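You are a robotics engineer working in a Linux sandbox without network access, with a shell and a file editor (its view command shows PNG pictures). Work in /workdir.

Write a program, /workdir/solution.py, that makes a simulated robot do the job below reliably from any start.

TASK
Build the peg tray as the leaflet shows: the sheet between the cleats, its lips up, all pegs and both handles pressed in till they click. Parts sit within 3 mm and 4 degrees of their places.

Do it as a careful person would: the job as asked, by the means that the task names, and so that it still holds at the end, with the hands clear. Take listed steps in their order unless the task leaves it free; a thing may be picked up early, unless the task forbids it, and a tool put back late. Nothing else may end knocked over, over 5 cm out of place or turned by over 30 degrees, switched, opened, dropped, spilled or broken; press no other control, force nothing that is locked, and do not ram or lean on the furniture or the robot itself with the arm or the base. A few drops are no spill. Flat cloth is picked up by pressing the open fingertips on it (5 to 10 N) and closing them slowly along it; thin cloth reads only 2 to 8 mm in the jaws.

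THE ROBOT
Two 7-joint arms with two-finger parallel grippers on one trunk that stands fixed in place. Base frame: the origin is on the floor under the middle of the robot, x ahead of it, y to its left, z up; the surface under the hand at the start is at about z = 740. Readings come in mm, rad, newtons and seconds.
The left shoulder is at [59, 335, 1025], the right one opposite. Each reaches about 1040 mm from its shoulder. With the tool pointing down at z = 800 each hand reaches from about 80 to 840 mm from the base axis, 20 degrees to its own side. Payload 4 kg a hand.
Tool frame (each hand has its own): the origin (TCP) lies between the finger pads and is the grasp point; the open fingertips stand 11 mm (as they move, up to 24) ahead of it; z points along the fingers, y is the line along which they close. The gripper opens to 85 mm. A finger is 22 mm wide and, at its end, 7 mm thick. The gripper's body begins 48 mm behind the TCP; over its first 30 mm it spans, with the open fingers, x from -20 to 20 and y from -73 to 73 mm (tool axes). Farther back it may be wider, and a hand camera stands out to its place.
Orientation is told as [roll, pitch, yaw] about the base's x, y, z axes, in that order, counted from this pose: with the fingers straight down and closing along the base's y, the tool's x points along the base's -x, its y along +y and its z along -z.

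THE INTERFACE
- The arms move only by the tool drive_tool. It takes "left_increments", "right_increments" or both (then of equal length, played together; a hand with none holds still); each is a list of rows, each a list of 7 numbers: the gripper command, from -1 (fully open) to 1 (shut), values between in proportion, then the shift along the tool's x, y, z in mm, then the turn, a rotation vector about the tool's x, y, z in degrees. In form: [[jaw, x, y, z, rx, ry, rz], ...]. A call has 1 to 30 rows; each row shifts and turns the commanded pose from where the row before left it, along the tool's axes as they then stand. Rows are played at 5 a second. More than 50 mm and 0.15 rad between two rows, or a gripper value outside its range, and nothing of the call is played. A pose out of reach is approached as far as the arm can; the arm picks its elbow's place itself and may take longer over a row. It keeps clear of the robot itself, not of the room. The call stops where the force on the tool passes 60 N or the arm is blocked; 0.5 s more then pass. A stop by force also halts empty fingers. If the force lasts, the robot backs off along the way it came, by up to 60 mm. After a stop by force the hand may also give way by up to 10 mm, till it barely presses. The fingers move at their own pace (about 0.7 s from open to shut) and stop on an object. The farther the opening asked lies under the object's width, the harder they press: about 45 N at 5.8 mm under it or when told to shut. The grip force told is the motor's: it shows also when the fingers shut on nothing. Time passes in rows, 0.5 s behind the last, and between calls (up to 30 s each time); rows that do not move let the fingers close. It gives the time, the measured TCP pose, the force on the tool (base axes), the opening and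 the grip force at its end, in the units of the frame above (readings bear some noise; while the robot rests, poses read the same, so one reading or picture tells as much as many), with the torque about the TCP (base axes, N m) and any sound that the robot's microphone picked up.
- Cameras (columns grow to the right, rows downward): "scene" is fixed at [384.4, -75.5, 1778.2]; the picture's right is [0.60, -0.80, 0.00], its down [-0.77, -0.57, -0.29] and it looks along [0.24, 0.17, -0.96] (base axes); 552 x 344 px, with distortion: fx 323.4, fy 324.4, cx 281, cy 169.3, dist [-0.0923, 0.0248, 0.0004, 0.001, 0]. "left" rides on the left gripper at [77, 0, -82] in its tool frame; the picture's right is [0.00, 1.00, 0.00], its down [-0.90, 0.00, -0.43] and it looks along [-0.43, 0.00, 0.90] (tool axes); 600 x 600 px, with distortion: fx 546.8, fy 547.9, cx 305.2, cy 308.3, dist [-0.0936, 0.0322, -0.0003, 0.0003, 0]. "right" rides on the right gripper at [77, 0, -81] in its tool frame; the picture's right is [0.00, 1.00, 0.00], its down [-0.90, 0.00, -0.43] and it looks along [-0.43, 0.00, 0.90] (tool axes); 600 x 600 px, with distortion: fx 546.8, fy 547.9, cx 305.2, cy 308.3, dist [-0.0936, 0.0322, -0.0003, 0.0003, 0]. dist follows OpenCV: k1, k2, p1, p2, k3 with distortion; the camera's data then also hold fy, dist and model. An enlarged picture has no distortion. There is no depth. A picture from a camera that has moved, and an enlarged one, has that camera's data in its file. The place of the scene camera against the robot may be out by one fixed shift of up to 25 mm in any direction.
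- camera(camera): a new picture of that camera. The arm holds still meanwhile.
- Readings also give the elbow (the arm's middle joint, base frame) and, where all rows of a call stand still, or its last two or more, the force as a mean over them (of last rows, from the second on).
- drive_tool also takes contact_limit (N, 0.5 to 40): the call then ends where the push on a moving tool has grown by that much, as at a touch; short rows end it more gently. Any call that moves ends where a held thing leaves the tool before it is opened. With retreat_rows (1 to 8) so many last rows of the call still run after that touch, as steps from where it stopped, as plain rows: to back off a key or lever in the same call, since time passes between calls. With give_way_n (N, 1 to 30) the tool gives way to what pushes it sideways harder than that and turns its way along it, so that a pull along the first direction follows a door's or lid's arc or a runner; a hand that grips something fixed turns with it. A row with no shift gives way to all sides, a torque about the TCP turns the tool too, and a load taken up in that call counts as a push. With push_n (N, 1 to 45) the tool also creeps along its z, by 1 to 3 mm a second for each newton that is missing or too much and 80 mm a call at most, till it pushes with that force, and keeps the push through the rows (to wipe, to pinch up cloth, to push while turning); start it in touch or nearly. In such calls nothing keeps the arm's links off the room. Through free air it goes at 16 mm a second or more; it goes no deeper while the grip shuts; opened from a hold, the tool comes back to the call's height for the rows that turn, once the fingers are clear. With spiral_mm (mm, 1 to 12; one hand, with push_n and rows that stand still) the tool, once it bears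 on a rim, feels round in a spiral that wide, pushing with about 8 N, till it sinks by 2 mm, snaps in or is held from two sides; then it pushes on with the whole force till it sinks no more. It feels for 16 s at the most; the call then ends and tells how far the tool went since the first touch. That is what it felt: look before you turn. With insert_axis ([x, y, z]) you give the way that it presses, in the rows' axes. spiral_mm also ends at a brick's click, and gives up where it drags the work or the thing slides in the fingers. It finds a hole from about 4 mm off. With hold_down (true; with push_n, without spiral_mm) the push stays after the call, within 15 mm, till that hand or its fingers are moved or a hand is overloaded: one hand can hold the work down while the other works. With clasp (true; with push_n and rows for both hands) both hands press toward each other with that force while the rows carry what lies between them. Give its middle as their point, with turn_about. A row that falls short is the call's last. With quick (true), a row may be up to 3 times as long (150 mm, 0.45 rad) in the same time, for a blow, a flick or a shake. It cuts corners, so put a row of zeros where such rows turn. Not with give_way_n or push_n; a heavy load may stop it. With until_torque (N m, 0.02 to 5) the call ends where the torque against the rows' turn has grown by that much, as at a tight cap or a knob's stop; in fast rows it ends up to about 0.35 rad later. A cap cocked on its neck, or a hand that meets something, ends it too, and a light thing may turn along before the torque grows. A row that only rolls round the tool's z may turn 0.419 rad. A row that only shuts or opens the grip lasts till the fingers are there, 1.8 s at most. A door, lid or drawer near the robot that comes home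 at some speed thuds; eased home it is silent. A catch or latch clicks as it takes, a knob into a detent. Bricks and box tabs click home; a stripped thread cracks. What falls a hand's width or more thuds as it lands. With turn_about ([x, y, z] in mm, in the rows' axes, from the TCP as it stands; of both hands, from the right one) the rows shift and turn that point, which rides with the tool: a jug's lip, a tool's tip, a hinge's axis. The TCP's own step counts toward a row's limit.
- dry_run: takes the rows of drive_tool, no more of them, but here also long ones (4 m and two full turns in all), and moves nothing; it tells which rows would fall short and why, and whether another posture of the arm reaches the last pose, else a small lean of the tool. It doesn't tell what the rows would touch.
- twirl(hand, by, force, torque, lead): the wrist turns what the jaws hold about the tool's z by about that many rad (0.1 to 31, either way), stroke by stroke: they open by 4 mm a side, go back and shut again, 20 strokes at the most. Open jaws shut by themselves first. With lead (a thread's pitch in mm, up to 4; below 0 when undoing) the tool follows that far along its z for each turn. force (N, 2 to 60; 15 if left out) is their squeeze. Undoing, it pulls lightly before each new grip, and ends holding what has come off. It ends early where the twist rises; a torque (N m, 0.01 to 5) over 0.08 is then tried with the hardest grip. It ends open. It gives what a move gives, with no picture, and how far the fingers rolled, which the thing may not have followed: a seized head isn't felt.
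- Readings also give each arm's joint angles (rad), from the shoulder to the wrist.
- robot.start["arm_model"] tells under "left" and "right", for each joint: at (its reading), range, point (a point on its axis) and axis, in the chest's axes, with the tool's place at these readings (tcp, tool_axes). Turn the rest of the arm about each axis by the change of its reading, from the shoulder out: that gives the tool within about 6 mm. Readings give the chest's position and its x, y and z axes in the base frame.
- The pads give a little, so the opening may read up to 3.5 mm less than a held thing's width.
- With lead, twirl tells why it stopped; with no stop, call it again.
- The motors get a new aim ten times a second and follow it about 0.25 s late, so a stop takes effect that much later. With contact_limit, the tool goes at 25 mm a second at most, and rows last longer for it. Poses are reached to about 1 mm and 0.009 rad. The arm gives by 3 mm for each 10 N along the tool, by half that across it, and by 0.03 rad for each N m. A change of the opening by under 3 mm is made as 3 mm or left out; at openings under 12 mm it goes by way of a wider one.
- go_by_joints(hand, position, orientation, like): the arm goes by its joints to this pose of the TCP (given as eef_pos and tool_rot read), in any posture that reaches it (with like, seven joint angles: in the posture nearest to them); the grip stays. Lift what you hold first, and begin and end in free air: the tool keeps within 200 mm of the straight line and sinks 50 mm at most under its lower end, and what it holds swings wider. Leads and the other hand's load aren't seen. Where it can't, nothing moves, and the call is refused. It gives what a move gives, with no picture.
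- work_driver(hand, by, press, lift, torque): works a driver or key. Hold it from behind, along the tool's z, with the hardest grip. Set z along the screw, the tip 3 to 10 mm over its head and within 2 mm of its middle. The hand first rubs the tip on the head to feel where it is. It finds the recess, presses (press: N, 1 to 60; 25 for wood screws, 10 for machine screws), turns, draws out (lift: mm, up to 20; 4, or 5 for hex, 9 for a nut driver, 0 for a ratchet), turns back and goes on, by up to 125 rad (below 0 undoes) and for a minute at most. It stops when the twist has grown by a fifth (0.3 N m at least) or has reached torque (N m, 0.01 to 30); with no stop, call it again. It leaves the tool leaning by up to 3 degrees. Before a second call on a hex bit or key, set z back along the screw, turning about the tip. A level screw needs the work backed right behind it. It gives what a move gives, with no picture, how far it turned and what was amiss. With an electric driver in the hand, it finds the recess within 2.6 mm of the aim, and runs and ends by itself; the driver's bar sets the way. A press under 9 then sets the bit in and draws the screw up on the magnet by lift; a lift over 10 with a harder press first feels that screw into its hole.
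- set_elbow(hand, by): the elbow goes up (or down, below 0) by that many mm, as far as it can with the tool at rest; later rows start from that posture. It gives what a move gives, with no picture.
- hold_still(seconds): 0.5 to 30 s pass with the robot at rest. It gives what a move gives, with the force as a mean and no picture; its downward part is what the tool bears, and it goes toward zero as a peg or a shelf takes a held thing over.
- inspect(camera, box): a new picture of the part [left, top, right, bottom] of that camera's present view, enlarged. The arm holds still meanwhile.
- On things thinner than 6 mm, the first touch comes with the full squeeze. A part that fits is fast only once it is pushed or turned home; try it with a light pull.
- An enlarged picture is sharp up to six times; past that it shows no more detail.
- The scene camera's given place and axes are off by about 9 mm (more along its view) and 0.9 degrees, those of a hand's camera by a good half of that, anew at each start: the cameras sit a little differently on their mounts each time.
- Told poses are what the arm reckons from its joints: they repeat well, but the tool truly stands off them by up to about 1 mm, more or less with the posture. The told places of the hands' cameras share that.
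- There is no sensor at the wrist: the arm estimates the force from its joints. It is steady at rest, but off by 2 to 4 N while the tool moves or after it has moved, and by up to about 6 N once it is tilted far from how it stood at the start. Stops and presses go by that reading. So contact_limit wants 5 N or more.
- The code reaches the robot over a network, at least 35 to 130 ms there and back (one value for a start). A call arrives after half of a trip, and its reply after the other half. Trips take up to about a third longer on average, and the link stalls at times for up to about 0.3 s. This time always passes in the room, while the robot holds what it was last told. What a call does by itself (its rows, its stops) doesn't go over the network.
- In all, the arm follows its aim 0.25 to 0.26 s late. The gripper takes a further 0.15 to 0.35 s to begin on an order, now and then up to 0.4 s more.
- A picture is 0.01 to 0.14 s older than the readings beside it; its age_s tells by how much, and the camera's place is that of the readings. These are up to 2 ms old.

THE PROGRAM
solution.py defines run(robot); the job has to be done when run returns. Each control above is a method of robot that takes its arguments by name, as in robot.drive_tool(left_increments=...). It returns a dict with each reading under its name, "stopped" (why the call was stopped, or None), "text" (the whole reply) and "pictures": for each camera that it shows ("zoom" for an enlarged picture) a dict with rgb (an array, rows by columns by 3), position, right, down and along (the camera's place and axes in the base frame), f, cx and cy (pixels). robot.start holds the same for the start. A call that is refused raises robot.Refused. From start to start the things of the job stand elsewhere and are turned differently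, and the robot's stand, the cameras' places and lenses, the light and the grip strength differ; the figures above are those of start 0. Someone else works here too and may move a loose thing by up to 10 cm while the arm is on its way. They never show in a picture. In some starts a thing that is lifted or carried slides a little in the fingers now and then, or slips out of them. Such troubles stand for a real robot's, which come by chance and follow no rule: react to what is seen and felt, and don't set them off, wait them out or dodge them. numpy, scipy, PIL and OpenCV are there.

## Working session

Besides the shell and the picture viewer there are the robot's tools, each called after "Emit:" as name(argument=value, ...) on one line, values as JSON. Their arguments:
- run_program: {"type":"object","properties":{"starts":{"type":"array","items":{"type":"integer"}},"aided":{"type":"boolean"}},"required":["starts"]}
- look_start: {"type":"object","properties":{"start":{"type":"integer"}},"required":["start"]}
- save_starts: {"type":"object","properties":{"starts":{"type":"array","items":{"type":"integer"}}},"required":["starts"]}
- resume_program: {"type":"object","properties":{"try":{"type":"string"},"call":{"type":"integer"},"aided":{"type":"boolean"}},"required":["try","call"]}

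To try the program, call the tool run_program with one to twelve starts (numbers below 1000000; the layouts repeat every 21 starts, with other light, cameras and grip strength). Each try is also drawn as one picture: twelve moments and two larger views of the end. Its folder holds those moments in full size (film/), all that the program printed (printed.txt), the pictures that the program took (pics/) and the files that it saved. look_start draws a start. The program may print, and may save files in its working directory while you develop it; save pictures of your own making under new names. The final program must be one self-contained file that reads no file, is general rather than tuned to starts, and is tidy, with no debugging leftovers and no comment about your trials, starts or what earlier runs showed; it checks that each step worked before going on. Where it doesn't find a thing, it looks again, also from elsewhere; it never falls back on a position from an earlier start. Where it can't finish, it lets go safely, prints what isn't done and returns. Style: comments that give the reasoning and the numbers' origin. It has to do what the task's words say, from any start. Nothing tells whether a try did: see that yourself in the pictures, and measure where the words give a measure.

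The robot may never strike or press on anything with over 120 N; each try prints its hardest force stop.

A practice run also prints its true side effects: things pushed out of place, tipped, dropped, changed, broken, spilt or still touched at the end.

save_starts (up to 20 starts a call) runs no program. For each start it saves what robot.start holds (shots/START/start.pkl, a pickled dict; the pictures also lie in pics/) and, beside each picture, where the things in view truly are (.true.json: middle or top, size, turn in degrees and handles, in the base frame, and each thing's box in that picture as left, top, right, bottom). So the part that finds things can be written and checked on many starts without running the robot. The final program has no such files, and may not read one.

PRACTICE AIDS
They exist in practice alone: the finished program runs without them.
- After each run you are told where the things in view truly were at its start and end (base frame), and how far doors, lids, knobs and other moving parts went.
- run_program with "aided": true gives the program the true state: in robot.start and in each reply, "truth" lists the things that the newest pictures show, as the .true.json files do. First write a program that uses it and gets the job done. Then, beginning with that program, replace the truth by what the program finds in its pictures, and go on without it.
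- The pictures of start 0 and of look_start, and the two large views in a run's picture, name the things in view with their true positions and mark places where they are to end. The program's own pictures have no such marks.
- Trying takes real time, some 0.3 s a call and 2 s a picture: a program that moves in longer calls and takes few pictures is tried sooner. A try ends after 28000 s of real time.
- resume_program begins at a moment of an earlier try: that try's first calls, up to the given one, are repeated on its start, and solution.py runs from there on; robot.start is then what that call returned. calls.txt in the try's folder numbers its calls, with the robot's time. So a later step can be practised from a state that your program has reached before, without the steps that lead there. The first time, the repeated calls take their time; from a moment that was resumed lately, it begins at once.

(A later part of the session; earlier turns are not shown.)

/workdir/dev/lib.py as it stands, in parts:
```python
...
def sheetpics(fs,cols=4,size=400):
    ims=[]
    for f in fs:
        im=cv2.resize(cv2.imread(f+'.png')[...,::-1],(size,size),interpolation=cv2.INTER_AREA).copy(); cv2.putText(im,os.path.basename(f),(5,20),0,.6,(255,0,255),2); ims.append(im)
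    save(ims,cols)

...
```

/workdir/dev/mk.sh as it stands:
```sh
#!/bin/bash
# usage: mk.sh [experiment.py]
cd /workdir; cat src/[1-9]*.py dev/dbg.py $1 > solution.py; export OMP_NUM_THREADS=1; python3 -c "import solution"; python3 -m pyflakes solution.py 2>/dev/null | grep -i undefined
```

Emit:
run_program(starts=[20,58,59,60,61,62,63,64,65,66,67,68])

```text
start 20: the program ran to its end; ended at 733 s after 399 calls; force stops 0; side effects: none; picture: runs/043_start20/film.png
truly, at the start (base frame, mm): tray board middle [662.0, 161.0, 750.0], turned 83.0 degrees; facing sheet middle [713.0, 483.0, 749.0], turned -9.0 degrees; locating peg middle [555.0, -102.0, 761.0], turned -90.0 degrees; locating peg middle [555.0, -150.0, 761.0], turned -90.0 degrees; locating peg middle [555.0, -198.0, 761.0], turned -90.0 degrees; locating peg middle [605.0, -102.0, 761.0], turned -90.0 degrees; locating peg middle [605.0, -150.0, 761.0], turned -90.0 degrees; locating peg middle [605.0, -198.0, 761.0], turned -90.0 degrees; carrying handle middle [740.0, -115.0, 775.0], turned -90.0 degrees; carrying handle middle [740.0, -185.0, 775.0], turned -90.0 degrees
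truly, at the end (base frame, mm): tray board middle [662.0, 160.0, 750.0], turned 83.0 degrees; facing sheet middle [662.0, 160.0, 765.0], turned -97.0 degrees; locating peg middle [602.0, 67.0, 761.0], turned -77.0 degrees; locating peg middle [613.0, 166.0, 762.0], turned -67.0 degrees; locating peg middle [625.0, 265.0, 761.0], turned -48.0 degrees; locating peg middle [699.0, 55.0, 761.0], turned -76.0 degrees; locating peg middle [711.0, 154.0, 761.0], turned -67.0 degrees; locating peg middle [722.0, 254.0, 761.0], turned -57.0 degrees; carrying handle middle [680.0, 316.0, 775.0], turned -97.0 degrees; carrying handle middle [643.0, 4.0, 775.0], turned -96.0 degrees
The tray is built.

start 58: the program ran to its end; ended at 743 s after 397 calls; force stops 0; side effects: none; picture: runs/043_start58/film.png
truly, at the start (base frame, mm): tray board middle [699.0, 248.0, 750.0], turned 7.0 degrees; facing sheet middle [698.0, 619.0, 749.0], turned 36.0 degrees; locating peg middle [555.0, -52.0, 761.0], turned -90.0 degrees; locating peg middle [555.0, -100.0, 761.0], turned -90.0 degrees; locating peg middle [555.0, -148.0, 761.0], turned -90.0 degrees; locating peg middle [605.0, -52.0, 761.0], turned -90.0 degrees; locating peg middle [605.0, -100.0, 761.0], turned -90.0 degrees; locating peg middle [605.0, -148.0, 761.0], turned -90.0 degrees; carrying handle middle [740.0, -65.0, 775.0], turned -90.0 degrees; carrying handle middle [740.0, -135.0, 775.0], turned -90.0 degrees
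truly, at the end (base frame, mm): tray board middle [699.0, 248.0, 750.0], turned 7.0 degrees; facing sheet middle [700.0, 248.0, 765.0], turned 7.0 degrees; locating peg middle [594.0, 284.0, 762.0], turned -51.0 degrees; locating peg middle [693.0, 296.0, 761.0], turned -50.0 degrees; locating peg middle [793.0, 309.0, 762.0], turned -48.0 degrees; locating peg middle [606.0, 187.0, 761.0], turned -61.0 degrees; locating peg middle [705.0, 199.0, 761.0], turned -62.0 degrees; locating peg middle [805.0, 211.0, 762.0], turned -62.0 degrees; carrying handle middle [855.0, 267.0, 775.0], turned 7.0 degrees; carrying handle middle [543.0, 228.0, 775.0], turned 7.0 degrees
The tray is built.

start 59: the program ran to its end; ended at 725 s after 397 calls; force stops 0; side effects: none; picture: runs/043_start59/film.png
truly, at the start (base frame, mm): tray board middle [686.0, 162.0, 750.0], turned -10.0 degrees; facing sheet middle [660.0, 575.0, 749.0], turned -112.0 degrees; locating peg middle [555.0, -2.0, 761.0], turned -90.0 degrees; locating peg middle [555.0, -50.0, 761.0], turned -90.0 degrees; locating peg middle [555.0, -98.0, 761.0], turned -90.0 degrees; locating peg middle [605.0, -2.0, 761.0], turned -90.0 degrees; locating peg middle [605.0, -50.0, 761.0], turned -90.0 degrees; locating peg middle [605.0, -98.0, 761.0], turned -90.0 degrees; carrying handle middle [740.0, -15.0, 775.0], turned -90.0 degrees; carrying handle middle [740.0, -85.0, 775.0], turned -90.0 degrees
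truly, at the end (base frame, mm): tray board middle [687.0, 162.0, 750.0], turned -10.0 degrees; facing sheet middle [686.0, 162.0, 765.0], turned 170.0 degrees; locating peg middle [777.0, 97.0, 761.0], turned -71.0 degrees; locating peg middle [679.0, 114.0, 762.0], turned -72.0 degrees; locating peg middle [580.0, 131.0, 761.0], turned -65.0 degrees; locating peg middle [794.0, 193.0, 761.0], turned -64.0 degrees; locating peg middle [695.0, 210.0, 761.0], turned -67.0 degrees; locating peg middle [597.0, 227.0, 762.0], turned -60.0 degrees; carrying handle middle [842.0, 135.0, 775.0], turned -10.0 degrees; carrying handle middle [532.0, 189.0, 775.0], turned -10.0 degrees
The tray is built.

start 60: the program ran to its end; ended at 831 s after 442 calls; force stops 0; side effects: none; picture: runs/043_start60/film.png
truly, at the start (base frame, mm): tray board middle [677.0, 202.0, 750.0], turned 71.0 degrees; facing sheet middle [709.0, 561.0, 749.0], turned -177.0 degrees; locating peg middle [555.0, -52.0, 761.0], turned -90.0 degrees; locating peg middle [555.0, -100.0, 761.0], turned -90.0 degrees; locating peg middle [555.0, -148.0, 761.0], turned -90.0 degrees; locating peg middle [605.0, -52.0, 761.0], turned -90.0 degrees; locating peg middle [605.0, -100.0, 761.0], turned -90.0 degrees; locating peg middle [605.0, -148.0, 761.0], turned -90.0 degrees; carrying handle middle [740.0, -65.0, 775.0], turned -90.0 degrees; carrying handle middle [740.0, -135.0, 775.0], turned -90.0 degrees
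truly, at the end (base frame, mm): tray board middle [677.0, 202.0, 750.0], turned 71.0 degrees; facing sheet middle [677.0, 202.0, 765.0], turned -109.0 degrees; locating peg middle [598.0, 123.0, 761.0], turned -72.0 degrees; locating peg middle [630.0, 218.0, 762.0], turned -57.0 degrees; locating peg middle [663.0, 312.0, 762.0], turned -13.0 degrees; locating peg middle [690.0, 91.0, 762.0], turned -69.0 degrees; locating peg middle [723.0, 185.0, 761.0], turned -59.0 degrees; locating peg middle [756.0, 280.0, 761.0], turned -59.0 degrees; carrying handle middle [728.0, 350.0, 775.0], turned -109.0 degrees; carrying handle middle [625.0, 53.0, 775.0], turned -109.0 degrees
peg: it slipped out of the jaws
The tray is built.

start 61: the program ran to its end; ended at 687 s after 387 calls; force stops 0; side effects: none; picture: runs/043_start61/film.png
truly, at the start (base frame, mm): tray board middle [713.0, 188.0, 750.0], turned -61.0 degrees; facing sheet middle [667.0, 532.0, 749.0], turned -11.0 degrees; locating peg middle [555.0, -52.0, 761.0], turned -90.0 degrees; locating peg middle [555.0, -100.0, 761.0], turned -90.0 degrees; locating peg middle [555.0, -148.0, 761.0], turned -90.0 degrees; locating peg middle [605.0, -52.0, 761.0], turned -90.0 degrees; locating peg middle [605.0, -100.0, 761.0], turned -90.0 degrees; locating peg middle [605.0, -148.0, 761.0], turned -90.0 degrees; carrying handle middle [740.0, -65.0, 775.0], turned -90.0 degrees; carrying handle middle [740.0, -135.0, 775.0], turned -90.0 degrees
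truly, at the end (base frame, mm): tray board middle [714.0, 189.0, 750.0], turned -61.0 degrees; facing sheet middle [713.0, 189.0, 765.0], turned -61.0 degrees; locating peg middle [719.0, 78.0, 761.0], turned -74.0 degrees; locating peg middle [671.0, 166.0, 761.0], turned -63.0 degrees; locating peg middle [623.0, 253.0, 762.0], turned -53.0 degrees; locating peg middle [805.0, 125.0, 761.0], turned -67.0 degrees; locating peg middle [757.0, 212.0, 762.0], turned -62.0 degrees; locating peg middle [709.0, 300.0, 762.0], turned -46.0 degrees; carrying handle middle [639.0, 327.0, 775.0], turned -61.0 degrees; carrying handle middle [789.0, 51.0, 775.0], turned -61.0 degrees
The tray is built.

start 62: the program ran to its end; ended at 723 s after 394 calls; force stops 0; side effects: none; picture: runs/043_start62/film.png
truly, at the start (base frame, mm): tray board middle [662.0, 161.0, 750.0], turned 83.0 degrees; facing sheet middle [713.0, 483.0, 749.0], turned -9.0 degrees; locating peg middle [555.0, -102.0, 761.0], turned -90.0 degrees; locating peg middle [555.0, -150.0, 761.0], turned -90.0 degrees; locating peg middle [555.0, -198.0, 761.0], turned -90.0 degrees; locating peg middle [605.0, -102.0, 761.0], turned -90.0 degrees; locating peg middle [605.0, -150.0, 761.0], turned -90.0 degrees; locating peg middle [605.0, -198.0, 761.0], turned -90.0 degrees; carrying handle middle [740.0, -115.0, 775.0], turned -90.0 degrees; carrying handle middle [740.0, -185.0, 775.0], turned -90.0 degrees
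truly, at the end (base frame, mm): tray board middle [661.0, 161.0, 750.0], turned 83.0 degrees; facing sheet middle [661.0, 161.0, 765.0], turned -97.0 degrees; locating peg middle [601.0, 68.0, 761.0], turned -76.0 degrees; locating peg middle [612.0, 167.0, 762.0], turned -66.0 degrees; locating peg middle [624.0, 266.0, 762.0], turned -48.0 degrees; locating peg middle [698.0, 56.0, 761.0], turned -77.0 degrees; locating peg middle [709.0, 155.0, 762.0], turned -67.0 degrees; locating peg middle [721.0, 255.0, 762.0], turned -57.0 degrees; carrying handle middle [679.0, 317.0, 775.0], turned -97.0 degrees; carrying handle middle [643.0, 5.0, 775.0], turned -96.0 degrees
The tray is built.

start 63: the program ran to its end; ended at 686 s after 397 calls; force stops 0; side effects: none; picture: runs/043_start63/film.png
truly, at the start (base frame, mm): tray board middle [682.0, 187.0, 750.0], turned -110.0 degrees; facing sheet middle [685.0, 534.0, 749.0], turned 174.0 degrees; locating peg middle [555.0, -52.0, 761.0], turned -90.0 degrees; locating peg middle [555.0, -100.0, 761.0], turned -90.0 degrees; locating peg middle [555.0, -148.0, 761.0], turned -90.0 degrees; locating peg middle [605.0, -52.0, 761.0], turned -90.0 degrees; locating peg middle [605.0, -100.0, 761.0], turned -90.0 degrees; locating peg middle [605.0, -148.0, 761.0], turned -90.0 degrees; carrying handle middle [740.0, -65.0, 775.0], turned -90.0 degrees; carrying handle middle [740.0, -135.0, 775.0], turned -90.0 degrees
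truly, at the end (base frame, mm): tray board middle [682.0, 187.0, 750.0], turned -110.0 degrees; facing sheet middle [683.0, 187.0, 765.0], turned -111.0 degrees; locating peg middle [601.0, 111.0, 762.0], turned -68.0 degrees; locating peg middle [636.0, 204.0, 761.0], turned -60.0 degrees; locating peg middle [671.0, 298.0, 761.0], turned -50.0 degrees; locating peg middle [693.0, 77.0, 761.0], turned -70.0 degrees; locating peg middle [728.0, 170.0, 761.0], turned -60.0 degrees; locating peg middle [763.0, 264.0, 762.0], turned -60.0 degrees; carrying handle middle [737.0, 335.0, 775.0], turned -110.0 degrees; carrying handle middle [627.0, 40.0, 775.0], turned -110.0 degrees
The tray is built.

start 64: the program ran to its end; ended at 704 s after 394 calls; force stops 0; side effects: none; picture: runs/043_start64/film.png
truly, at the start (base frame, mm): tray board middle [651.0, 194.0, 750.0], turned -82.0 degrees; facing sheet middle [670.0, 601.0, 749.0], turned 67.0 degrees; locating peg middle [555.0, -52.0, 761.0], turned -90.0 degrees; locating peg middle [555.0, -100.0, 761.0], turned -90.0 degrees; locating peg middle [555.0, -148.0, 761.0], turned -90.0 degrees; locating peg middle [605.0, -52.0, 761.0], turned -90.0 degrees; locating peg middle [605.0, -100.0, 761.0], turned -90.0 degrees; locating peg middle [605.0, -148.0, 761.0], turned -90.0 degrees; carrying handle middle [740.0, -65.0, 775.0], turned -90.0 degrees; carrying handle middle [740.0, -135.0, 775.0], turned -90.0 degrees
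truly, at the end (base frame, mm): tray board middle [652.0, 194.0, 750.0], turned -82.0 degrees; facing sheet middle [652.0, 193.0, 765.0], turned 98.0 degrees; locating peg middle [618.0, 88.0, 761.0], turned -72.0 degrees; locating peg middle [604.0, 187.0, 761.0], turned -63.0 degrees; locating peg middle [589.0, 286.0, 762.0], turned -49.0 degrees; locating peg middle [715.0, 102.0, 762.0], turned -71.0 degrees; locating peg middle [701.0, 201.0, 762.0], turned -61.0 degrees; locating peg middle [686.0, 300.0, 761.0], turned -51.0 degrees; carrying handle middle [630.0, 349.0, 775.0], turned -82.0 degrees; carrying handle middle [674.0, 39.0, 775.0], turned -82.0 degrees
The tray is built.

start 65: the program ran to its end; ended at 694 s after 387 calls; force stops 0; side effects: none; picture: runs/043_start65/film.png
truly, at the start (base frame, mm): tray board middle [705.0, 181.0, 750.0], turned 1.0 degrees; facing sheet middle [738.0, 419.0, 749.0], turned -179.0 degrees; locating peg middle [555.0, -102.0, 761.0], turned -90.0 degrees; locating peg middle [555.0, -150.0, 761.0], turned -90.0 degrees; locating peg middle [555.0, -198.0, 761.0], turned -90.0 degrees; locating peg middle [605.0, -102.0, 761.0], turned -90.0 degrees; locating peg middle [605.0, -150.0, 761.0], turned -90.0 degrees; locating peg middle [605.0, -198.0, 761.0], turned -90.0 degrees; carrying handle middle [740.0, -115.0, 775.0], turned -90.0 degrees; carrying handle middle [740.0, -185.0, 775.0], turned -90.0 degrees
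truly, at the end (base frame, mm): tray board middle [706.0, 182.0, 750.0], turned 1.0 degrees; facing sheet middle [706.0, 181.0, 765.0], turned -179.0 degrees; locating peg middle [605.0, 228.0, 761.0], turned -58.0 degrees; locating peg middle [705.0, 231.0, 761.0], turned -58.0 degrees; locating peg middle [805.0, 233.0, 761.0], turned -50.0 degrees; locating peg middle [607.0, 130.0, 762.0], turned -68.0 degrees; locating peg middle [707.0, 133.0, 761.0], turned -67.0 degrees; locating peg middle [807.0, 135.0, 761.0], turned -68.0 degrees; carrying handle middle [863.0, 186.0, 775.0], turned 1.0 degrees; carrying handle middle [549.0, 178.0, 775.0], turned 1.0 degrees
The tray is built.

start 66: the program ran to its end; ended at 1296 s after 592 calls; force stops 0; side effects: none; picture: runs/043_start66/film.png
truly, at the start (base frame, mm): tray board middle [693.0, 244.0, 750.0], turned 170.0 degrees; facing sheet middle [705.0, 599.0, 749.0], turned -128.0 degrees; locating peg middle [555.0, -52.0, 761.0], turned -90.0 degrees; locating peg middle [555.0, -100.0, 761.0], turned -90.0 degrees; locating peg middle [555.0, -148.0, 761.0], turned -90.0 degrees; locating peg middle [605.0, -52.0, 761.0], turned -90.0 degrees; locating peg middle [605.0, -100.0, 761.0], turned -90.0 degrees; locating peg middle [605.0, -148.0, 761.0], turned -90.0 degrees; carrying handle middle [740.0, -65.0, 775.0], turned -90.0 degrees; carrying handle middle [740.0, -135.0, 775.0], turned -90.0 degrees
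truly, at the end (base frame, mm): tray board middle [694.0, 244.0, 750.0], turned 170.0 degrees; facing sheet middle [695.0, 243.0, 765.0], turned 170.0 degrees; locating peg middle [784.0, 179.0, 761.0], turned -66.0 degrees; locating peg middle [686.0, 195.0, 761.0], turned -58.0 degrees; locating peg middle [587.0, 212.0, 761.0], turned -55.0 degrees; locating peg middle [801.0, 275.0, 762.0], turned -58.0 degrees; locating peg middle [702.0, 292.0, 762.0], turned -49.0 degrees; locating peg middle [604.0, 309.0, 762.0], turned -52.0 degrees; carrying handle middle [849.0, 217.0, 775.0], turned -10.0 degrees; carrying handle middle [539.0, 270.0, 775.0], turned -10.0 degrees
sheet: it slipped out of the jaws
handle: it slipped out of the jaws
handle: it slipped out of the jaws
The tray is built.

start 67: the program ran to its end; ended at 707 s after 388 calls; force stops 0; side effects: none; picture: runs/043_start67/film.png
truly, at the start (base frame, mm): tray board middle [669.0, 129.0, 750.0], turned -99.0 degrees; facing sheet middle [792.0, 478.0, 749.0], turned -1.0 degrees; locating peg middle [555.0, -102.0, 761.0], turned -90.0 degrees; locating peg middle [555.0, -150.0, 761.0], turned -90.0 degrees; locating peg middle [555.0, -198.0, 761.0], turned -90.0 degrees; locating peg middle [605.0, -102.0, 761.0], turned -90.0 degrees; locating peg middle [605.0, -150.0, 761.0], turned -90.0 degrees; locating peg middle [605.0, -198.0, 761.0], turned -90.0 degrees; carrying handle middle [740.0, -115.0, 775.0], turned -90.0 degrees; carrying handle middle [740.0, -185.0, 775.0], turned -90.0 degrees
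truly, at the end (base frame, mm): tray board middle [669.0, 128.0, 750.0], turned -100.0 degrees; facing sheet middle [670.0, 127.0, 765.0], turned 80.0 degrees; locating peg middle [604.0, 37.0, 761.0], turned -84.0 degrees; locating peg middle [621.0, 136.0, 761.0], turned -63.0 degrees; locating peg middle [638.0, 234.0, 761.0], turned -53.0 degrees; locating peg middle [701.0, 21.0, 761.0], turned -79.0 degrees; locating peg middle [718.0, 119.0, 761.0], turned -67.0 degrees; locating peg middle [734.0, 218.0, 761.0], turned -59.0 degrees; carrying handle middle [696.0, 282.0, 775.0], turned -100.0 degrees; carrying handle middle [643.0, -27.0, 775.0], turned -100.0 degrees
The tray is built.

start 68: the program ran to its end; ended at 1164 s after 549 calls; force stops 1, the hardest at 60 N; side effects: none; picture: runs/043_start68/film.png
truly, at the start (base frame, mm): tray board middle [671.0, 146.0, 750.0], turned -2.0 degrees; facing sheet middle [744.0, 428.0, 749.0], turned -3.0 degrees; locating peg middle [555.0, -152.0, 761.0], turned -90.0 degrees; locating peg middle [555.0, -200.0, 761.0], turned -90.0 degrees; locating peg middle [555.0, -248.0, 761.0], turned -90.0 degrees; locating peg middle [605.0, -152.0, 761.0], turned -90.0 degrees; locating peg middle [605.0, -200.0, 761.0], turned -90.0 degrees; locating peg middle [605.0, -248.0, 761.0], turned -90.0 degrees; carrying handle middle [740.0, -165.0, 775.0], turned -90.0 degrees; carrying handle middle [740.0, -235.0, 775.0], turned -90.0 degrees
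truly, at the end (base frame, mm): tray board middle [672.0, 146.0, 750.0], turned -2.0 degrees; facing sheet middle [672.0, 146.0, 765.0], turned -2.0 degrees; locating peg middle [770.0, 94.0, 761.0], turned -65.0 degrees; locating peg middle [670.0, 97.0, 761.0], turned -62.0 degrees; locating peg middle [570.0, 100.0, 761.0], turned -62.0 degrees; locating peg middle [773.0, 192.0, 761.0], turned -175.0 degrees; locating peg middle [673.0, 195.0, 761.0], turned -61.0 degrees; locating peg middle [573.0, 198.0, 761.0], turned -53.0 degrees; carrying handle middle [828.0, 142.0, 775.0], turned -2.0 degrees; carrying handle middle [515.0, 151.0, 775.0], turned -2.0 degrees
peg: it slipped out of the jaws
peg: it slipped out of the jaws
peg: it slipped out of the jaws
The tray is built.
```

```bash
cd /workdir; ls runs/043_start68; cat runs/043_start68/printed.txt | head; grep -n -v "drive_tool$" runs/043_start68/calls.txt | awk '{printf "%s %s %s; ", $1,$2,$4}' | cut -c1-4500; ls runs/043_start68/pics | grep png | tr '\n' ' '
```

```text
calls.txt
film
film.png
pics
printed.txt
solution.py
peg: it slipped out of the jaws
peg: it slipped out of the jaws
peg: it slipped out of the jaws
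The tray is built.
1:1 7.6 go_by_joints; 3:3 13.0 camera; 5:5 17.4 camera; 7:7 22.8 camera; 9:9 25.9 camera; 11:11 31.5 camera; 13:13 34.8 camera; 15:15 38.0 camera; 17:17 41.2 camera; 18:18 51.3 go_by_joints; 20:20 54.6 camera; 22:22 60.1 camera; 24:24 63.4 camera; 26:26 66.6 camera; 28:28 69.9 camera; 30:30 78.1 camera; 32:32 82.6 camera; 34:34 85.5 camera; 37:37 91.8 camera; 54:54 117.5 camera; 66:66 132.3 camera; 68:68 133.8 camera; 70:70 135.2 camera; 72:72 136.7 camera; 74:74 138.1 camera; 76:76 139.6 camera; 81:81 152.5 go_by_joints; 85:85 157.6 camera; 87:87 161.2 camera; 88:88 166.4 go_by_joints; 90:90 169.6 camera; 91:91 190.0 go_by_joints; 92:92 191.1 dry_run; 94:94 194.3 camera; 96:96 199.1 inspect; 108:108 222.2 go_by_joints; 109:109 230.7 hold_still; 111:111 233.7 camera; 113:113 236.3 camera; 114:114 239.3 go_by_joints; 117:117 243.2 camera; 119:119 246.4 camera; 121:121 248.4 camera; 122:122 257.8 go_by_joints; 124:124 262.0 inspect; 126:126 266.4 go_by_joints; 127:127 266.5 inspect; 128:128 274.4 go_by_joints; 129:129 274.4 inspect; 130:130 290.3 go_by_joints; 131:131 319.9 dry_run; 133:133 324.2 inspect; 146:146 354.9 go_by_joints; 147:147 363.4 hold_still; 149:149 366.6 camera; 151:151 369.3 camera; 152:152 371.7 go_by_joints; 155:155 375.3 camera; 157:157 378.4 camera; 159:159 380.2 camera; 161:161 389.0 inspect; 163:163 393.7 go_by_joints; 164:164 393.8 inspect; 165:165 399.7 go_by_joints; 166:166 399.8 inspect; 167:167 415.7 go_by_joints; 168:168 445.7 dry_run; 170:170 448.2 inspect; 187:187 481.6 hold_still; 191:191 486.3 inspect; 193:193 491.1 go_by_joints; 194:194 491.1 inspect; 195:195 497.5 go_by_joints; 196:196 497.5 inspect; 197:197 514.7 go_by_joints; 198:198 541.2 dry_run; 200:200 544.4 camera; 202:202 549.5 inspect; 217:217 581.2 go_by_joints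; 218:218 581.3 inspect; 219:219 581.9 dry_run; 220:220 582.0 dry_run; 222:222 584.5 inspect; 223:223 588.9 go_by_joints; 241:241 619.1 go_by_joints; 242:242 620.4 dry_run; 245:245 625.0 camera; 247:247 629.5 inspect; 260:260 652.2 inspect; 265:265 661.0 go_by_joints; 266:266 669.5 hold_still; 268:268 672.5 camera; 270:270 675.3 camera; 271:271 678.3 go_by_joints; 274:274 681.9 camera; 276:276 685.2 camera; 278:278 687.2 camera; 280:280 696.0 inspect; 282:282 703.4 go_by_joints; 283:283 703.5 inspect; 284:284 714.6 go_by_joints; 285:285 714.6 inspect; 287:287 730.9 camera; 309:309 766.3 go_by_joints; 310:310 767.4 dry_run; 313:313 772.4 camera; 315:315 777.2 inspect; 329:329 800.9 inspect; 346:346 822.1 go_by_joints; 347:347 823.5 dry_run; 350:350 828.3 camera; 352:352 833.1 inspect; 365:365 855.8 inspect; 379:379 874.3 go_by_joints; 380:380 875.1 dry_run; 382:382 879.6 camera; 384:384 884.8 inspect; 398:398 911.2 inspect; 416:416 936.4 go_by_joints; 417:417 937.6 dry_run; 420:420 943.4 camera; 422:422 948.5 inspect; 436:436 973.5 inspect; 453:453 996.6 go_by_joints; 454:454 997.8 dry_run; 457:457 1002.7 camera; 459:459 1006.9 inspect; 474:474 1037.7 go_by_joints; 475:475 1037.7 inspect; 476:476 1045.8 go_by_joints; 477:477 1045.8 inspect; 478:478 1049.9 go_by_joints; 497:497 1080.2 go_by_joints; 498:498 1082.3 dry_run; 500:500 1086.7 camera; 502:502 1092.2 inspect; 517:517 1125.5 go_by_joints; 518:518 1125.6 inspect; 519:519 1133.6 go_by_joints; 520:520 1133.6 inspect; 521:521 1137.2 go_by_joints; 538:538 1163.9 go_by_joints; 
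000_left.png 000_right.png 000_scene.png 005_right.png 007_right.png 010_right.png 012_right.png 015_right.png 017_right.png 020_right.png 022_right.png 026_left.png 029_left.png 031_left.png 034_left.png 036_left.png 039_left.png 041_left.png 044_left.png 048_left.png 068_right.png 082_right.png 085_right.png 087_right.png 089_right.png 091_right.png 094_right.png 104_left.png 107_left.png 110_right.png 115_left.png 117_zoom.png 135_right.png 137_right.png 142_left.png 144_left.png 146_left.png 150_zoom.png 153_zoom.png 156_zoom.png 162_zoom.png 180_right.png 182_right.png 186_left.png 188_left.png 190_left.png 193_zoom.png 196_zoom.png 198_zoom.png 204_zoom.png 226_zoom.png 229_zoom.png 232_zoom.png 237_left.png 239_zoom.png 256_zoom.png 269_zoom.png 293_left.png 295_zoom.png 309_zoom.png 318_right.png 320_right.png 324_left.png 326_left.png 328_left.png 330_zoom.png 333_zoom.png 336_zoom.png 338_left.png 365_left.png 367_zoom.png 382_zoom.png 403_left.png 405_zoom.png 419_zoom.png 436_right.png 438_zoom.png 453_zoom.png 476_right.png 478_zoom.png 492_zoom.png 514_left.png 516_zoom.png 534_zoom.png 537_zoom.png 560_right.png 562_zoom.png 579_zoom.png 581_zoom.png 
```

View /workdir/runs/043_start68/film.png

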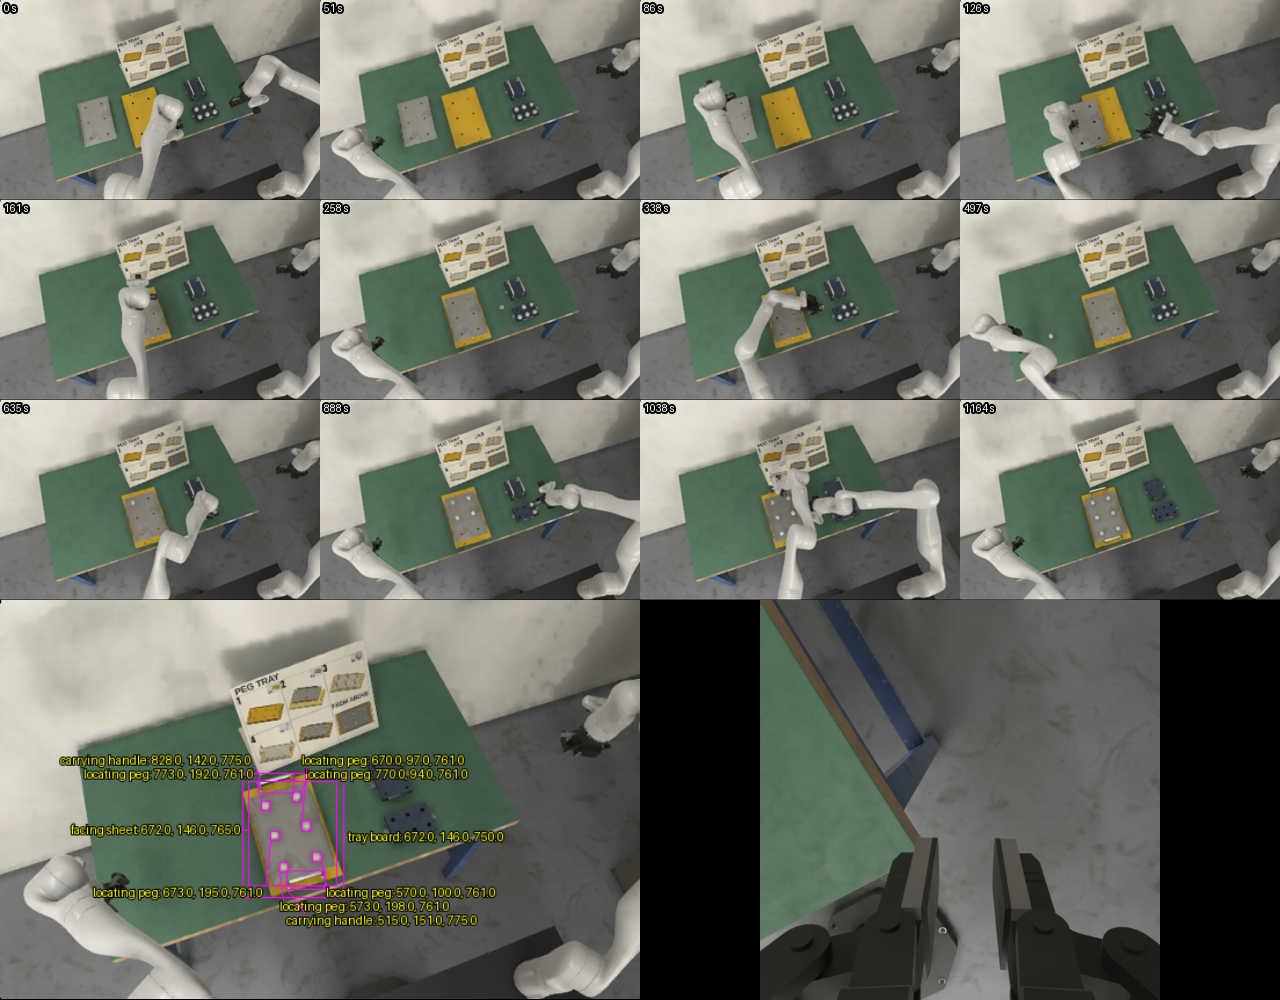

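```bash
cd /workdir; sed -n '96,109p;133,147p;170,187p;202,266p' runs/043_start68/calls.txt | tr '\n' ';'; export OMP_NUM_THREADS=1; python3 - <<'E'
exec(open('/workdir/dev/lib.py').read())
sheetpics(['runs/043_start68/pics/'+n for n in ('295_zoom','309_zoom','328_left','330_zoom','333_zoom','336_zoom','162_zoom','204_zoom')],4,400)
E
```

```text
96 199.1 s inspect;97 201.5 s drive_tool;98 203.8 s drive_tool;99 205.2 s drive_tool;100 207.3 s drive_tool;101 208.3 s drive_tool;102 209.4 s drive_tool;103 211.2 s drive_tool;104 215.1 s drive_tool;105 216.3 s drive_tool;106 217.8 s drive_tool;107 219.0 s drive_tool;108 222.2 s go_by_joints;109 230.7 s hold_still;133 324.2 s inspect;134 327.0 s drive_tool;135 330.7 s drive_tool;136 332.1 s drive_tool;137 333.1 s drive_tool;138 335.2 s drive_tool;139 336.2 s drive_tool;140 337.5 s drive_tool;141 339.3 s drive_tool;142 346.6 s drive_tool;143 347.9 s drive_tool;144 349.5 s drive_tool;145 350.8 s drive_tool;146 354.9 s go_by_joints;147 363.4 s hold_still;170 448.2 s inspect;171 450.8 s drive_tool;172 453.6 s drive_tool;173 454.9 s drive_tool;174 455.9 s drive_tool;175 456.8 s drive_tool;176 457.8 s drive_tool;177 459.9 s drive_tool;178 460.9 s drive_tool;179 462.2 s drive_tool;180 464.0 s drive_tool;181 468.8 s drive_tool;182 470.0 s drive_tool;183 473.4 s drive_tool;184 474.3 s drive_tool;185 475.5 s drive_tool;186 477.1 s drive_tool;187 481.6 s hold_still;202 549.5 s inspect;203 552.1 s drive_tool;204 554.5 s drive_tool;205 555.9 s drive_tool;206 556.8 s drive_tool;207 557.8 s drive_tool;208 558.7 s drive_tool;209 560.9 s drive_tool;210 561.9 s drive_tool;211 563.0 s drive_tool;212 564.8 s drive_tool;213 571.4 s drive_tool;214 575.7 s drive_tool;215 576.9 s drive_tool;216 577.8 s drive_tool;217 581.2 s go_by_joints;218 581.3 s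 inspect;219 581.9 s dry_run;220 582.0 s dry_run;221 584.4 s drive_tool;222 584.5 s inspect;223 588.9 s go_by_joints;224 593.0 s drive_tool;225 594.0 s drive_tool;226 595.0 s drive_tool;227 595.9 s drive_tool;228 597.1 s drive_tool;229 598.2 s drive_tool;230 599.4 s drive_tool;231 600.5 s drive_tool;232 601.7 s drive_tool;233 602.9 s drive_tool;234 604.0 s drive_tool;235 605.2 s drive_tool;236 606.3 s drive_tool;237 607.7 s drive_tool;238 608.8 s drive_tool;239 610.4 s drive_tool;240 611.8 s drive_tool;241 619.1 s go_by_joints;242 620.4 s dry_run;243 621.8 s drive_tool;244 624.9 s drive_tool;245 625.0 s camera;246 629.5 s drive_tool;247 629.5 s inspect;248 632.4 s drive_tool;249 634.5 s drive_tool;250 635.9 s drive_tool;251 636.8 s drive_tool;252 637.8 s drive_tool;253 638.8 s drive_tool;254 640.9 s drive_tool;255 641.9 s drive_tool;256 643.2 s drive_tool;257 645.0 s drive_tool;258 651.0 s drive_tool;259 652.1 s drive_tool;260 652.2 s inspect;261 653.7 s drive_tool;262 655.3 s drive_tool;263 656.8 s drive_tool;264 658.2 s drive_tool;265 661.0 s go_by_joints;266 669.5 s hold_still;
```

View /tmp/a.png

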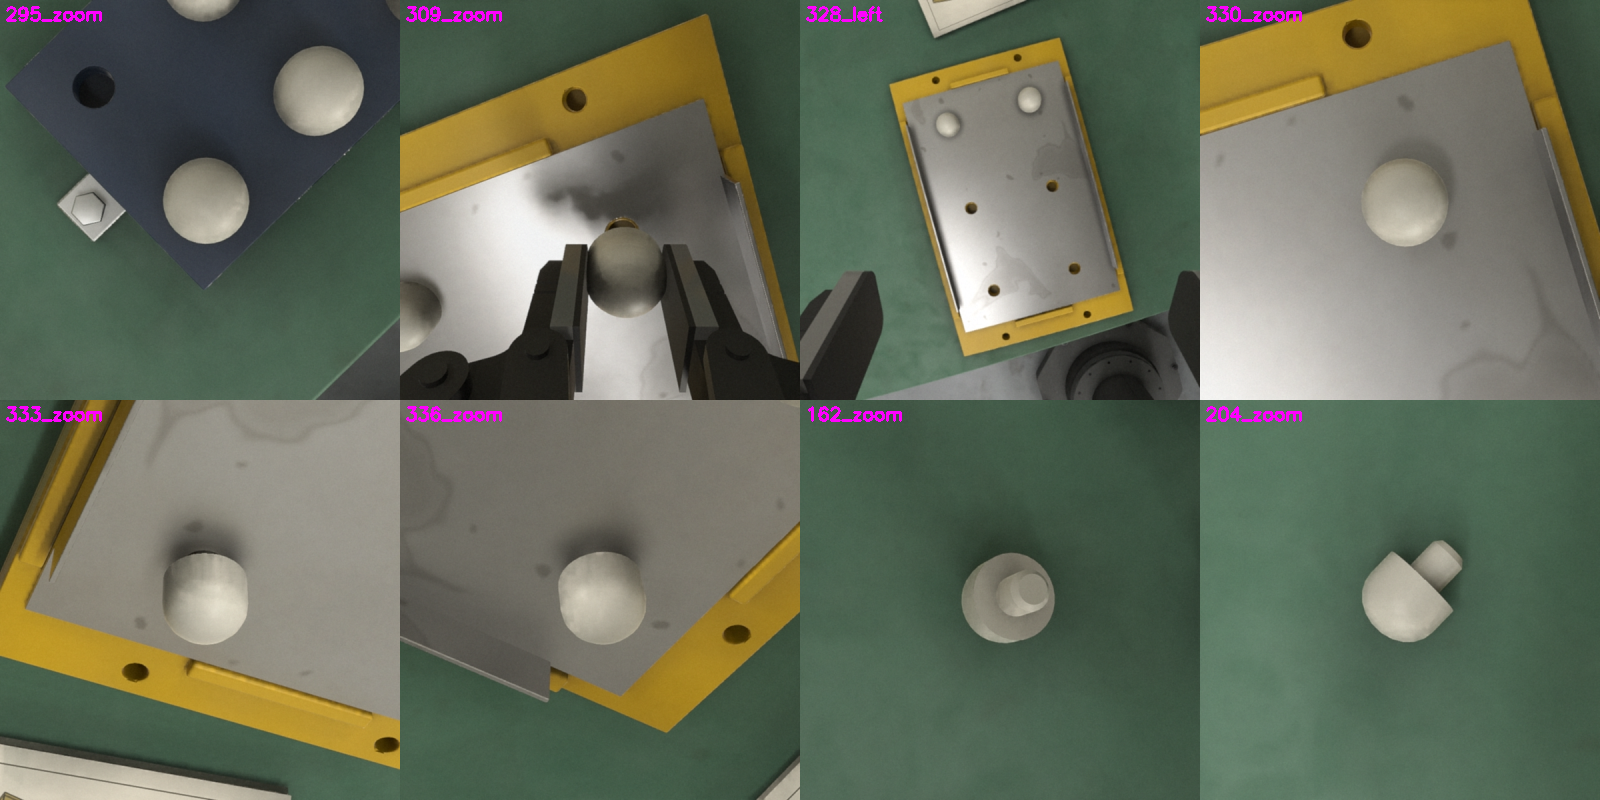

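```bash
cd /workdir; cat > solution.py <<'E'
def run(robot):
    print(robot.start.get("text", "")[:900])
E
```

```text
(no output)
```

Emit:
resume_program(try="043_start68", call=261)

```text
start 68: the program ran to its end; ended at 653 s after 0 calls; force stops 0; side effects: pt peg0 is still touched; picture: runs/044_start68/film.png
truly, at the start (base frame, mm): tray board middle [671.0, 146.0, 750.0], turned -2.0 degrees; facing sheet middle [744.0, 428.0, 749.0], turned -3.0 degrees; locating peg middle [555.0, -152.0, 761.0], turned -90.0 degrees; locating peg middle [555.0, -200.0, 761.0], turned -90.0 degrees; locating peg middle [555.0, -248.0, 761.0], turned -90.0 degrees; locating peg middle [605.0, -152.0, 761.0], turned -90.0 degrees; locating peg middle [605.0, -200.0, 761.0], turned -90.0 degrees; locating peg middle [605.0, -248.0, 761.0], turned -90.0 degrees; carrying handle middle [740.0, -165.0, 775.0], turned -90.0 degrees; carrying handle middle [740.0, -235.0, 775.0], turned -90.0 degrees
truly, at the end (base frame, mm): tray board middle [671.0, 145.0, 750.0], turned -2.0 degrees; facing sheet middle [672.0, 145.0, 765.0], turned -2.0 degrees; locating peg middle [769.0, 94.0, 773.0], turned -66.0 degrees; locating peg middle [555.0, -200.0, 761.0], turned -90.0 degrees; locating peg middle [555.0, -248.0, 761.0], turned -90.0 degrees; locating peg middle [773.0, 192.0, 761.0], turned -175.0 degrees; locating peg middle [605.0, -200.0, 761.0], turned -90.0 degrees; locating peg middle [605.0, -248.0, 761.0], turned -90.0 degrees; carrying handle middle [740.0, -165.0, 775.0], turned -90.0 degrees; carrying handle middle [740.0, -235.0, 775.0], turned -90.0 degrees; leaflet middle [1002.0, -20.0, 873.0], turned -84.0 degrees
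time_s: 653.3
left_eef_pos: [766.2, 95.6, 799.3]
left_tool_rot: [0.001, 0.179, 2.765]
left_contact_force: [0.7, 0.8, 0.5]
left_moment: [-0.25, 0.11, 0.15]
left_opening: 25.1
left_grasp_force: 43.5
left_joint angles: [0.265, 1.175, -0.168, 0.681, 0.157, 1.115, 0.003]
left_elbow: [436.2, 233.1, 1188.0]
right_eef_pos: [544.1, -615.2, 1010.0]
right_tool_rot: [-0.004, 0.176, 2.618]
right_contact_force: [-0.6, -0.5, 1.4]
right_moment: [0.03, -0.07, -0.15]
right_opening: 85.1
right_grasp_force: 0.0
right_joint angles: [-0.953, 0.616, -0.756, 1.299, 0.468, 1.215, -0.321]
right_elbow: [193.2, -528.9, 1370.9]
left joints allow a turn about the tool's z of: [3.316, -3.316]
chest position: [-0.0, -0.0, 1024.8]
chest axes: [[1.0, 0.0, 0.0], [0.0, 1.0, 0.0], [0.0, 0.0, 1.0]]
```

Emit:
resume_program(try="043_start68", call=262)

```text
start 68: the program ran to its end; ended at 654 s after 0 calls; force stops 0; side effects: pt peg0 is still touched; picture: runs/045_start68/film.png
truly, at the start (base frame, mm): tray board middle [671.0, 146.0, 750.0], turned -2.0 degrees; facing sheet middle [744.0, 428.0, 749.0], turned -3.0 degrees; locating peg middle [555.0, -152.0, 761.0], turned -90.0 degrees; locating peg middle [555.0, -200.0, 761.0], turned -90.0 degrees; locating peg middle [555.0, -248.0, 761.0], turned -90.0 degrees; locating peg middle [605.0, -152.0, 761.0], turned -90.0 degrees; locating peg middle [605.0, -200.0, 761.0], turned -90.0 degrees; locating peg middle [605.0, -248.0, 761.0], turned -90.0 degrees; carrying handle middle [740.0, -165.0, 775.0], turned -90.0 degrees; carrying handle middle [740.0, -235.0, 775.0], turned -90.0 degrees
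truly, at the end (base frame, mm): tray board middle [671.0, 145.0, 750.0], turned -2.0 degrees; facing sheet middle [672.0, 145.0, 765.0], turned -2.0 degrees; locating peg middle [771.0, 94.0, 778.0], turned -72.0 degrees; locating peg middle [555.0, -200.0, 761.0], turned -90.0 degrees; locating peg middle [555.0, -248.0, 761.0], turned -90.0 degrees; locating peg middle [773.0, 192.0, 761.0], turned -175.0 degrees; locating peg middle [605.0, -200.0, 761.0], turned -90.0 degrees; locating peg middle [605.0, -248.0, 761.0], turned -90.0 degrees; carrying handle middle [740.0, -165.0, 775.0], turned -90.0 degrees; carrying handle middle [740.0, -235.0, 775.0], turned -90.0 degrees; leaflet middle [1002.0, -20.0, 873.0], turned -84.0 degrees
time_s: 654.1
left_eef_pos: [766.5, 95.7, 799.8]
left_tool_rot: [0.001, 0.181, 2.765]
left_contact_force: [0.8, 0.7, 0.6]
left_mean force: [0.83, 0.75, 0.54]
left_moment: [-0.22, 0.08, 0.14]
left_opening: 25.7
left_grasp_force: 43.7
left_joint angles: [0.265, 1.175, -0.166, 0.679, 0.157, 1.115, 0.003]
left_elbow: [435.0, 233.0, 1188.0]
right_eef_pos: [543.9, -615.1, 1009.8]
right_tool_rot: [-0.003, 0.174, 2.618]
right_contact_force: [-0.5, -0.4, 1.5]
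right_mean force: [-0.57, -0.49, 1.44]
right_moment: [0.0, -0.07, -0.17]
right_opening: 85.1
right_grasp_force: 0.0
right_joint angles: [-0.953, 0.616, -0.756, 1.299, 0.468, 1.215, -0.321]
right_elbow: [193.0, -529.1, 1371.0]
left joints allow a turn about the tool's z of: [3.316, -3.316]
chest position: [-0.0, -0.0, 1024.8]
chest axes: [[1.0, 0.0, 0.0], [0.0, 1.0, 0.0], [0.0, 0.0, 1.0]]
```

```bash
cd /workdir; cp dev/final_v1.py solution.py; awk '{d=$2-p; p=$2; printf "%s:%s%.1f ", $1, ($4=="drive_tool"?"":substr($4,1,2)), d} NR%25==0{print ""}' runs/043_start68/calls.txt; echo; ls runs/043_start68/film
```

```text
1:go7.6 2:5.4 3:ca0.0 4:4.4 5:ca0.0 6:5.4 7:ca0.0 8:3.1 9:ca0.0 10:5.6 11:ca0.0 12:3.2 13:ca0.1 14:3.2 15:ca0.0 16:3.2 17:ca0.0 18:go10.1 19:3.3 20:ca0.0 21:5.5 22:ca0.0 23:3.2 24:ca0.1 25:3.2 
26:ca0.0 27:3.2 28:ca0.1 29:8.2 30:ca0.0 31:4.4 32:ca0.1 33:2.9 34:ca0.0 35:3.7 36:2.6 37:ca0.0 38:1.8 39:1.0 40:0.9 41:1.0 42:2.2 43:2.3 44:1.0 45:1.5 46:2.2 47:1.4 48:1.3 49:1.4 50:1.3 
51:1.4 52:1.0 53:3.9 54:ca0.1 55:1.4 56:1.4 57:1.3 58:1.4 59:1.3 60:1.4 61:1.4 62:1.3 63:1.4 64:0.9 65:1.6 66:ca0.0 67:1.4 68:ca0.1 69:1.4 70:ca0.0 71:1.4 72:ca0.1 73:1.4 74:ca0.0 75:1.4 
76:ca0.1 77:1.4 78:2.3 79:1.2 80:2.0 81:go6.0 82:1.3 83:1.6 84:2.2 85:ca0.0 86:3.6 87:ca0.0 88:go5.2 89:3.2 90:ca0.0 91:go20.4 92:dr1.1 93:3.2 94:ca0.0 95:4.7 96:in0.1 97:2.4 98:2.3 99:1.4 100:2.1 
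101:1.0 102:1.1 103:1.8 104:3.9 105:1.2 106:1.5 107:1.2 108:go3.2 109:ho8.5 110:3.0 111:ca0.0 112:2.5 113:ca0.1 114:go3.0 115:2.0 116:1.9 117:ca0.0 118:3.1 119:ca0.1 120:1.9 121:ca0.1 122:go9.4 123:4.1 124:in0.1 125:0.9 
126:go3.5 127:in0.1 128:go7.9 129:in0.0 130:go15.9 131:dr29.6 132:4.3 133:in0.0 134:2.8 135:3.7 136:1.4 137:1.0 138:2.1 139:1.0 140:1.3 141:1.8 142:7.3 143:1.3 144:1.6 145:1.3 146:go4.1 147:ho8.5 148:3.1 149:ca0.1 150:2.7 
151:ca0.0 152:go2.4 153:1.7 154:1.8 155:ca0.1 156:3.1 157:ca0.0 158:1.8 159:ca0.0 160:8.8 161:in0.0 162:0.9 163:go3.8 164:in0.1 165:go5.9 166:in0.1 167:go15.9 168:dr30.0 169:2.4 170:in0.1 171:2.6 172:2.8 173:1.3 174:1.0 175:0.9 
176:1.0 177:2.1 178:1.0 179:1.3 180:1.8 181:4.8 182:1.2 183:3.4 184:0.9 185:1.2 186:1.6 187:ho4.5 188:1.6 189:1.3 190:1.8 191:in0.0 192:1.0 193:go3.8 194:in0.0 195:go6.4 196:in0.0 197:go17.2 198:dr26.5 199:3.2 200:ca0.0 
201:5.0 202:in0.1 203:2.6 204:2.4 205:1.4 206:0.9 207:1.0 208:0.9 209:2.2 210:1.0 211:1.1 212:1.8 213:6.6 214:4.3 215:1.2 216:0.9 217:go3.4 218:in0.1 219:dr0.6 220:dr0.1 221:2.4 222:in0.1 223:go4.4 224:4.1 225:1.0 
226:1.0 227:0.9 228:1.2 229:1.1 230:1.2 231:1.1 232:1.2 233:1.2 234:1.1 235:1.2 236:1.1 237:1.4 238:1.1 239:1.6 240:1.4 241:go7.3 242:dr1.3 243:1.4 244:3.1 245:ca0.1 246:4.5 247:in0.0 248:2.9 249:2.1 250:1.4 
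251:0.9 252:1.0 253:1.0 254:2.1 255:1.0 256:1.3 257:1.8 258:6.0 259:1.1 260:in0.1 261:1.5 262:1.6 263:1.5 264:1.4 265:go2.8 266:ho8.5 267:3.0 268:ca0.0 269:2.7 270:ca0.1 271:go3.0 272:1.7 273:1.8 274:ca0.1 275:3.3 
276:ca0.0 277:2.0 278:ca0.0 279:8.8 280:in0.0 281:1.0 282:go6.4 283:in0.1 284:go11.1 285:in0.0 286:16.2 287:ca0.1 288:3.8 289:3.8 290:1.6 291:1.1 292:1.2 293:1.2 294:1.1 295:1.2 296:1.1 297:1.2 298:1.1 299:1.2 300:1.1 
301:1.2 302:1.2 303:1.2 304:1.2 305:1.5 306:0.9 307:1.6 308:1.3 309:go4.6 310:dr1.1 311:1.8 312:3.2 313:ca0.0 314:4.7 315:in0.1 316:2.5 317:2.2 318:1.3 319:1.0 320:1.0 321:0.9 322:2.2 323:0.9 324:1.2 325:1.7 
326:6.6 327:1.0 328:1.2 329:in0.0 330:1.5 331:0.9 332:1.0 333:0.9 334:1.2 335:1.1 336:1.2 337:1.2 338:1.1 339:1.2 340:1.1 341:1.2 342:1.1 343:1.2 344:1.5 345:1.4 346:go2.4 347:dr1.4 348:1.6 349:3.2 350:ca0.0 
351:4.7 352:in0.1 353:2.6 354:2.2 355:1.4 356:0.9 357:1.0 358:1.2 359:2.3 360:0.9 361:1.2 362:1.8 363:5.9 364:1.2 365:in0.1 366:1.5 367:1.1 368:1.2 369:1.1 370:1.2 371:1.1 372:1.2 373:1.1 374:1.2 375:1.1 
376:1.0 377:1.6 378:1.3 379:go2.8 380:dr0.8 381:4.5 382:ca0.0 383:5.2 384:in0.0 385:2.7 386:3.0 387:1.3 388:1.0 389:0.9 390:1.0 391:2.2 392:0.9 393:1.3 394:1.8 395:6.6 396:2.5 397:1.2 398:in0.0 399:1.6 400:0.9 
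401:1.0 402:0.9 403:1.2 404:1.1 405:1.2 406:1.1 407:1.2 408:1.2 409:1.2 410:1.1 411:1.2 412:1.3 413:1.4 414:1.6 415:1.3 416:go4.7 417:dr1.2 418:1.4 419:4.4 420:ca0.0 421:5.0 422:in0.1 423:2.7 424:2.3 425:1.4 
426:1.0 427:0.9 428:1.0 429:2.1 430:1.0 431:1.3 432:1.8 433:6.7 434:1.5 435:1.2 436:in0.1 437:1.4 438:1.0 439:0.9 440:1.0 441:1.1 442:1.2 443:1.1 444:1.2 445:1.1 446:1.2 447:1.2 448:1.1 449:1.2 450:1.1 
451:1.6 452:1.3 453:go4.4 454:dr1.2 455:1.5 456:3.3 457:ca0.1 458:4.2 459:in0.0 460:2.9 461:2.5 462:1.4 463:0.9 464:1.0 465:0.9 466:2.2 467:0.9 468:1.2 469:1.6 470:6.5 471:1.0 472:1.2 473:1.8 474:go4.8 475:in0.0 
476:go8.1 477:in0.0 478:go4.1 479:3.7 480:0.9 481:1.0 482:0.9 483:1.2 484:1.1 485:1.2 486:1.1 487:1.2 488:1.2 489:1.1 490:1.2 491:1.1 492:1.2 493:1.5 494:1.0 495:1.6 496:1.3 497:go6.8 498:dr2.1 499:4.4 500:ca0.0 
501:5.4 502:in0.1 503:3.2 504:2.2 505:1.4 506:0.9 507:1.0 508:0.9 509:2.2 510:0.9 511:1.4 512:1.6 513:6.6 514:2.6 515:1.1 516:2.0 517:go5.3 518:in0.1 519:go8.0 520:in0.0 521:go3.6 522:4.8 523:1.0 524:0.9 525:0.9 
526:1.2 527:1.2 528:1.1 529:1.2 530:1.1 531:1.2 532:1.1 533:1.2 534:1.3 535:1.2 536:1.6 537:1.1 538:go4.6 
00_0s.png
01_51s.png
02_86s.png
03_126s.png
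04_161s.png
05_258s.png
06_338s.png
07_497s.png
08_635s.png
09_888s.png
10_1038s.png
11_1164s.png
```

```bash
cd /workdir; dev/mk.sh
```

```text
(no output)
```

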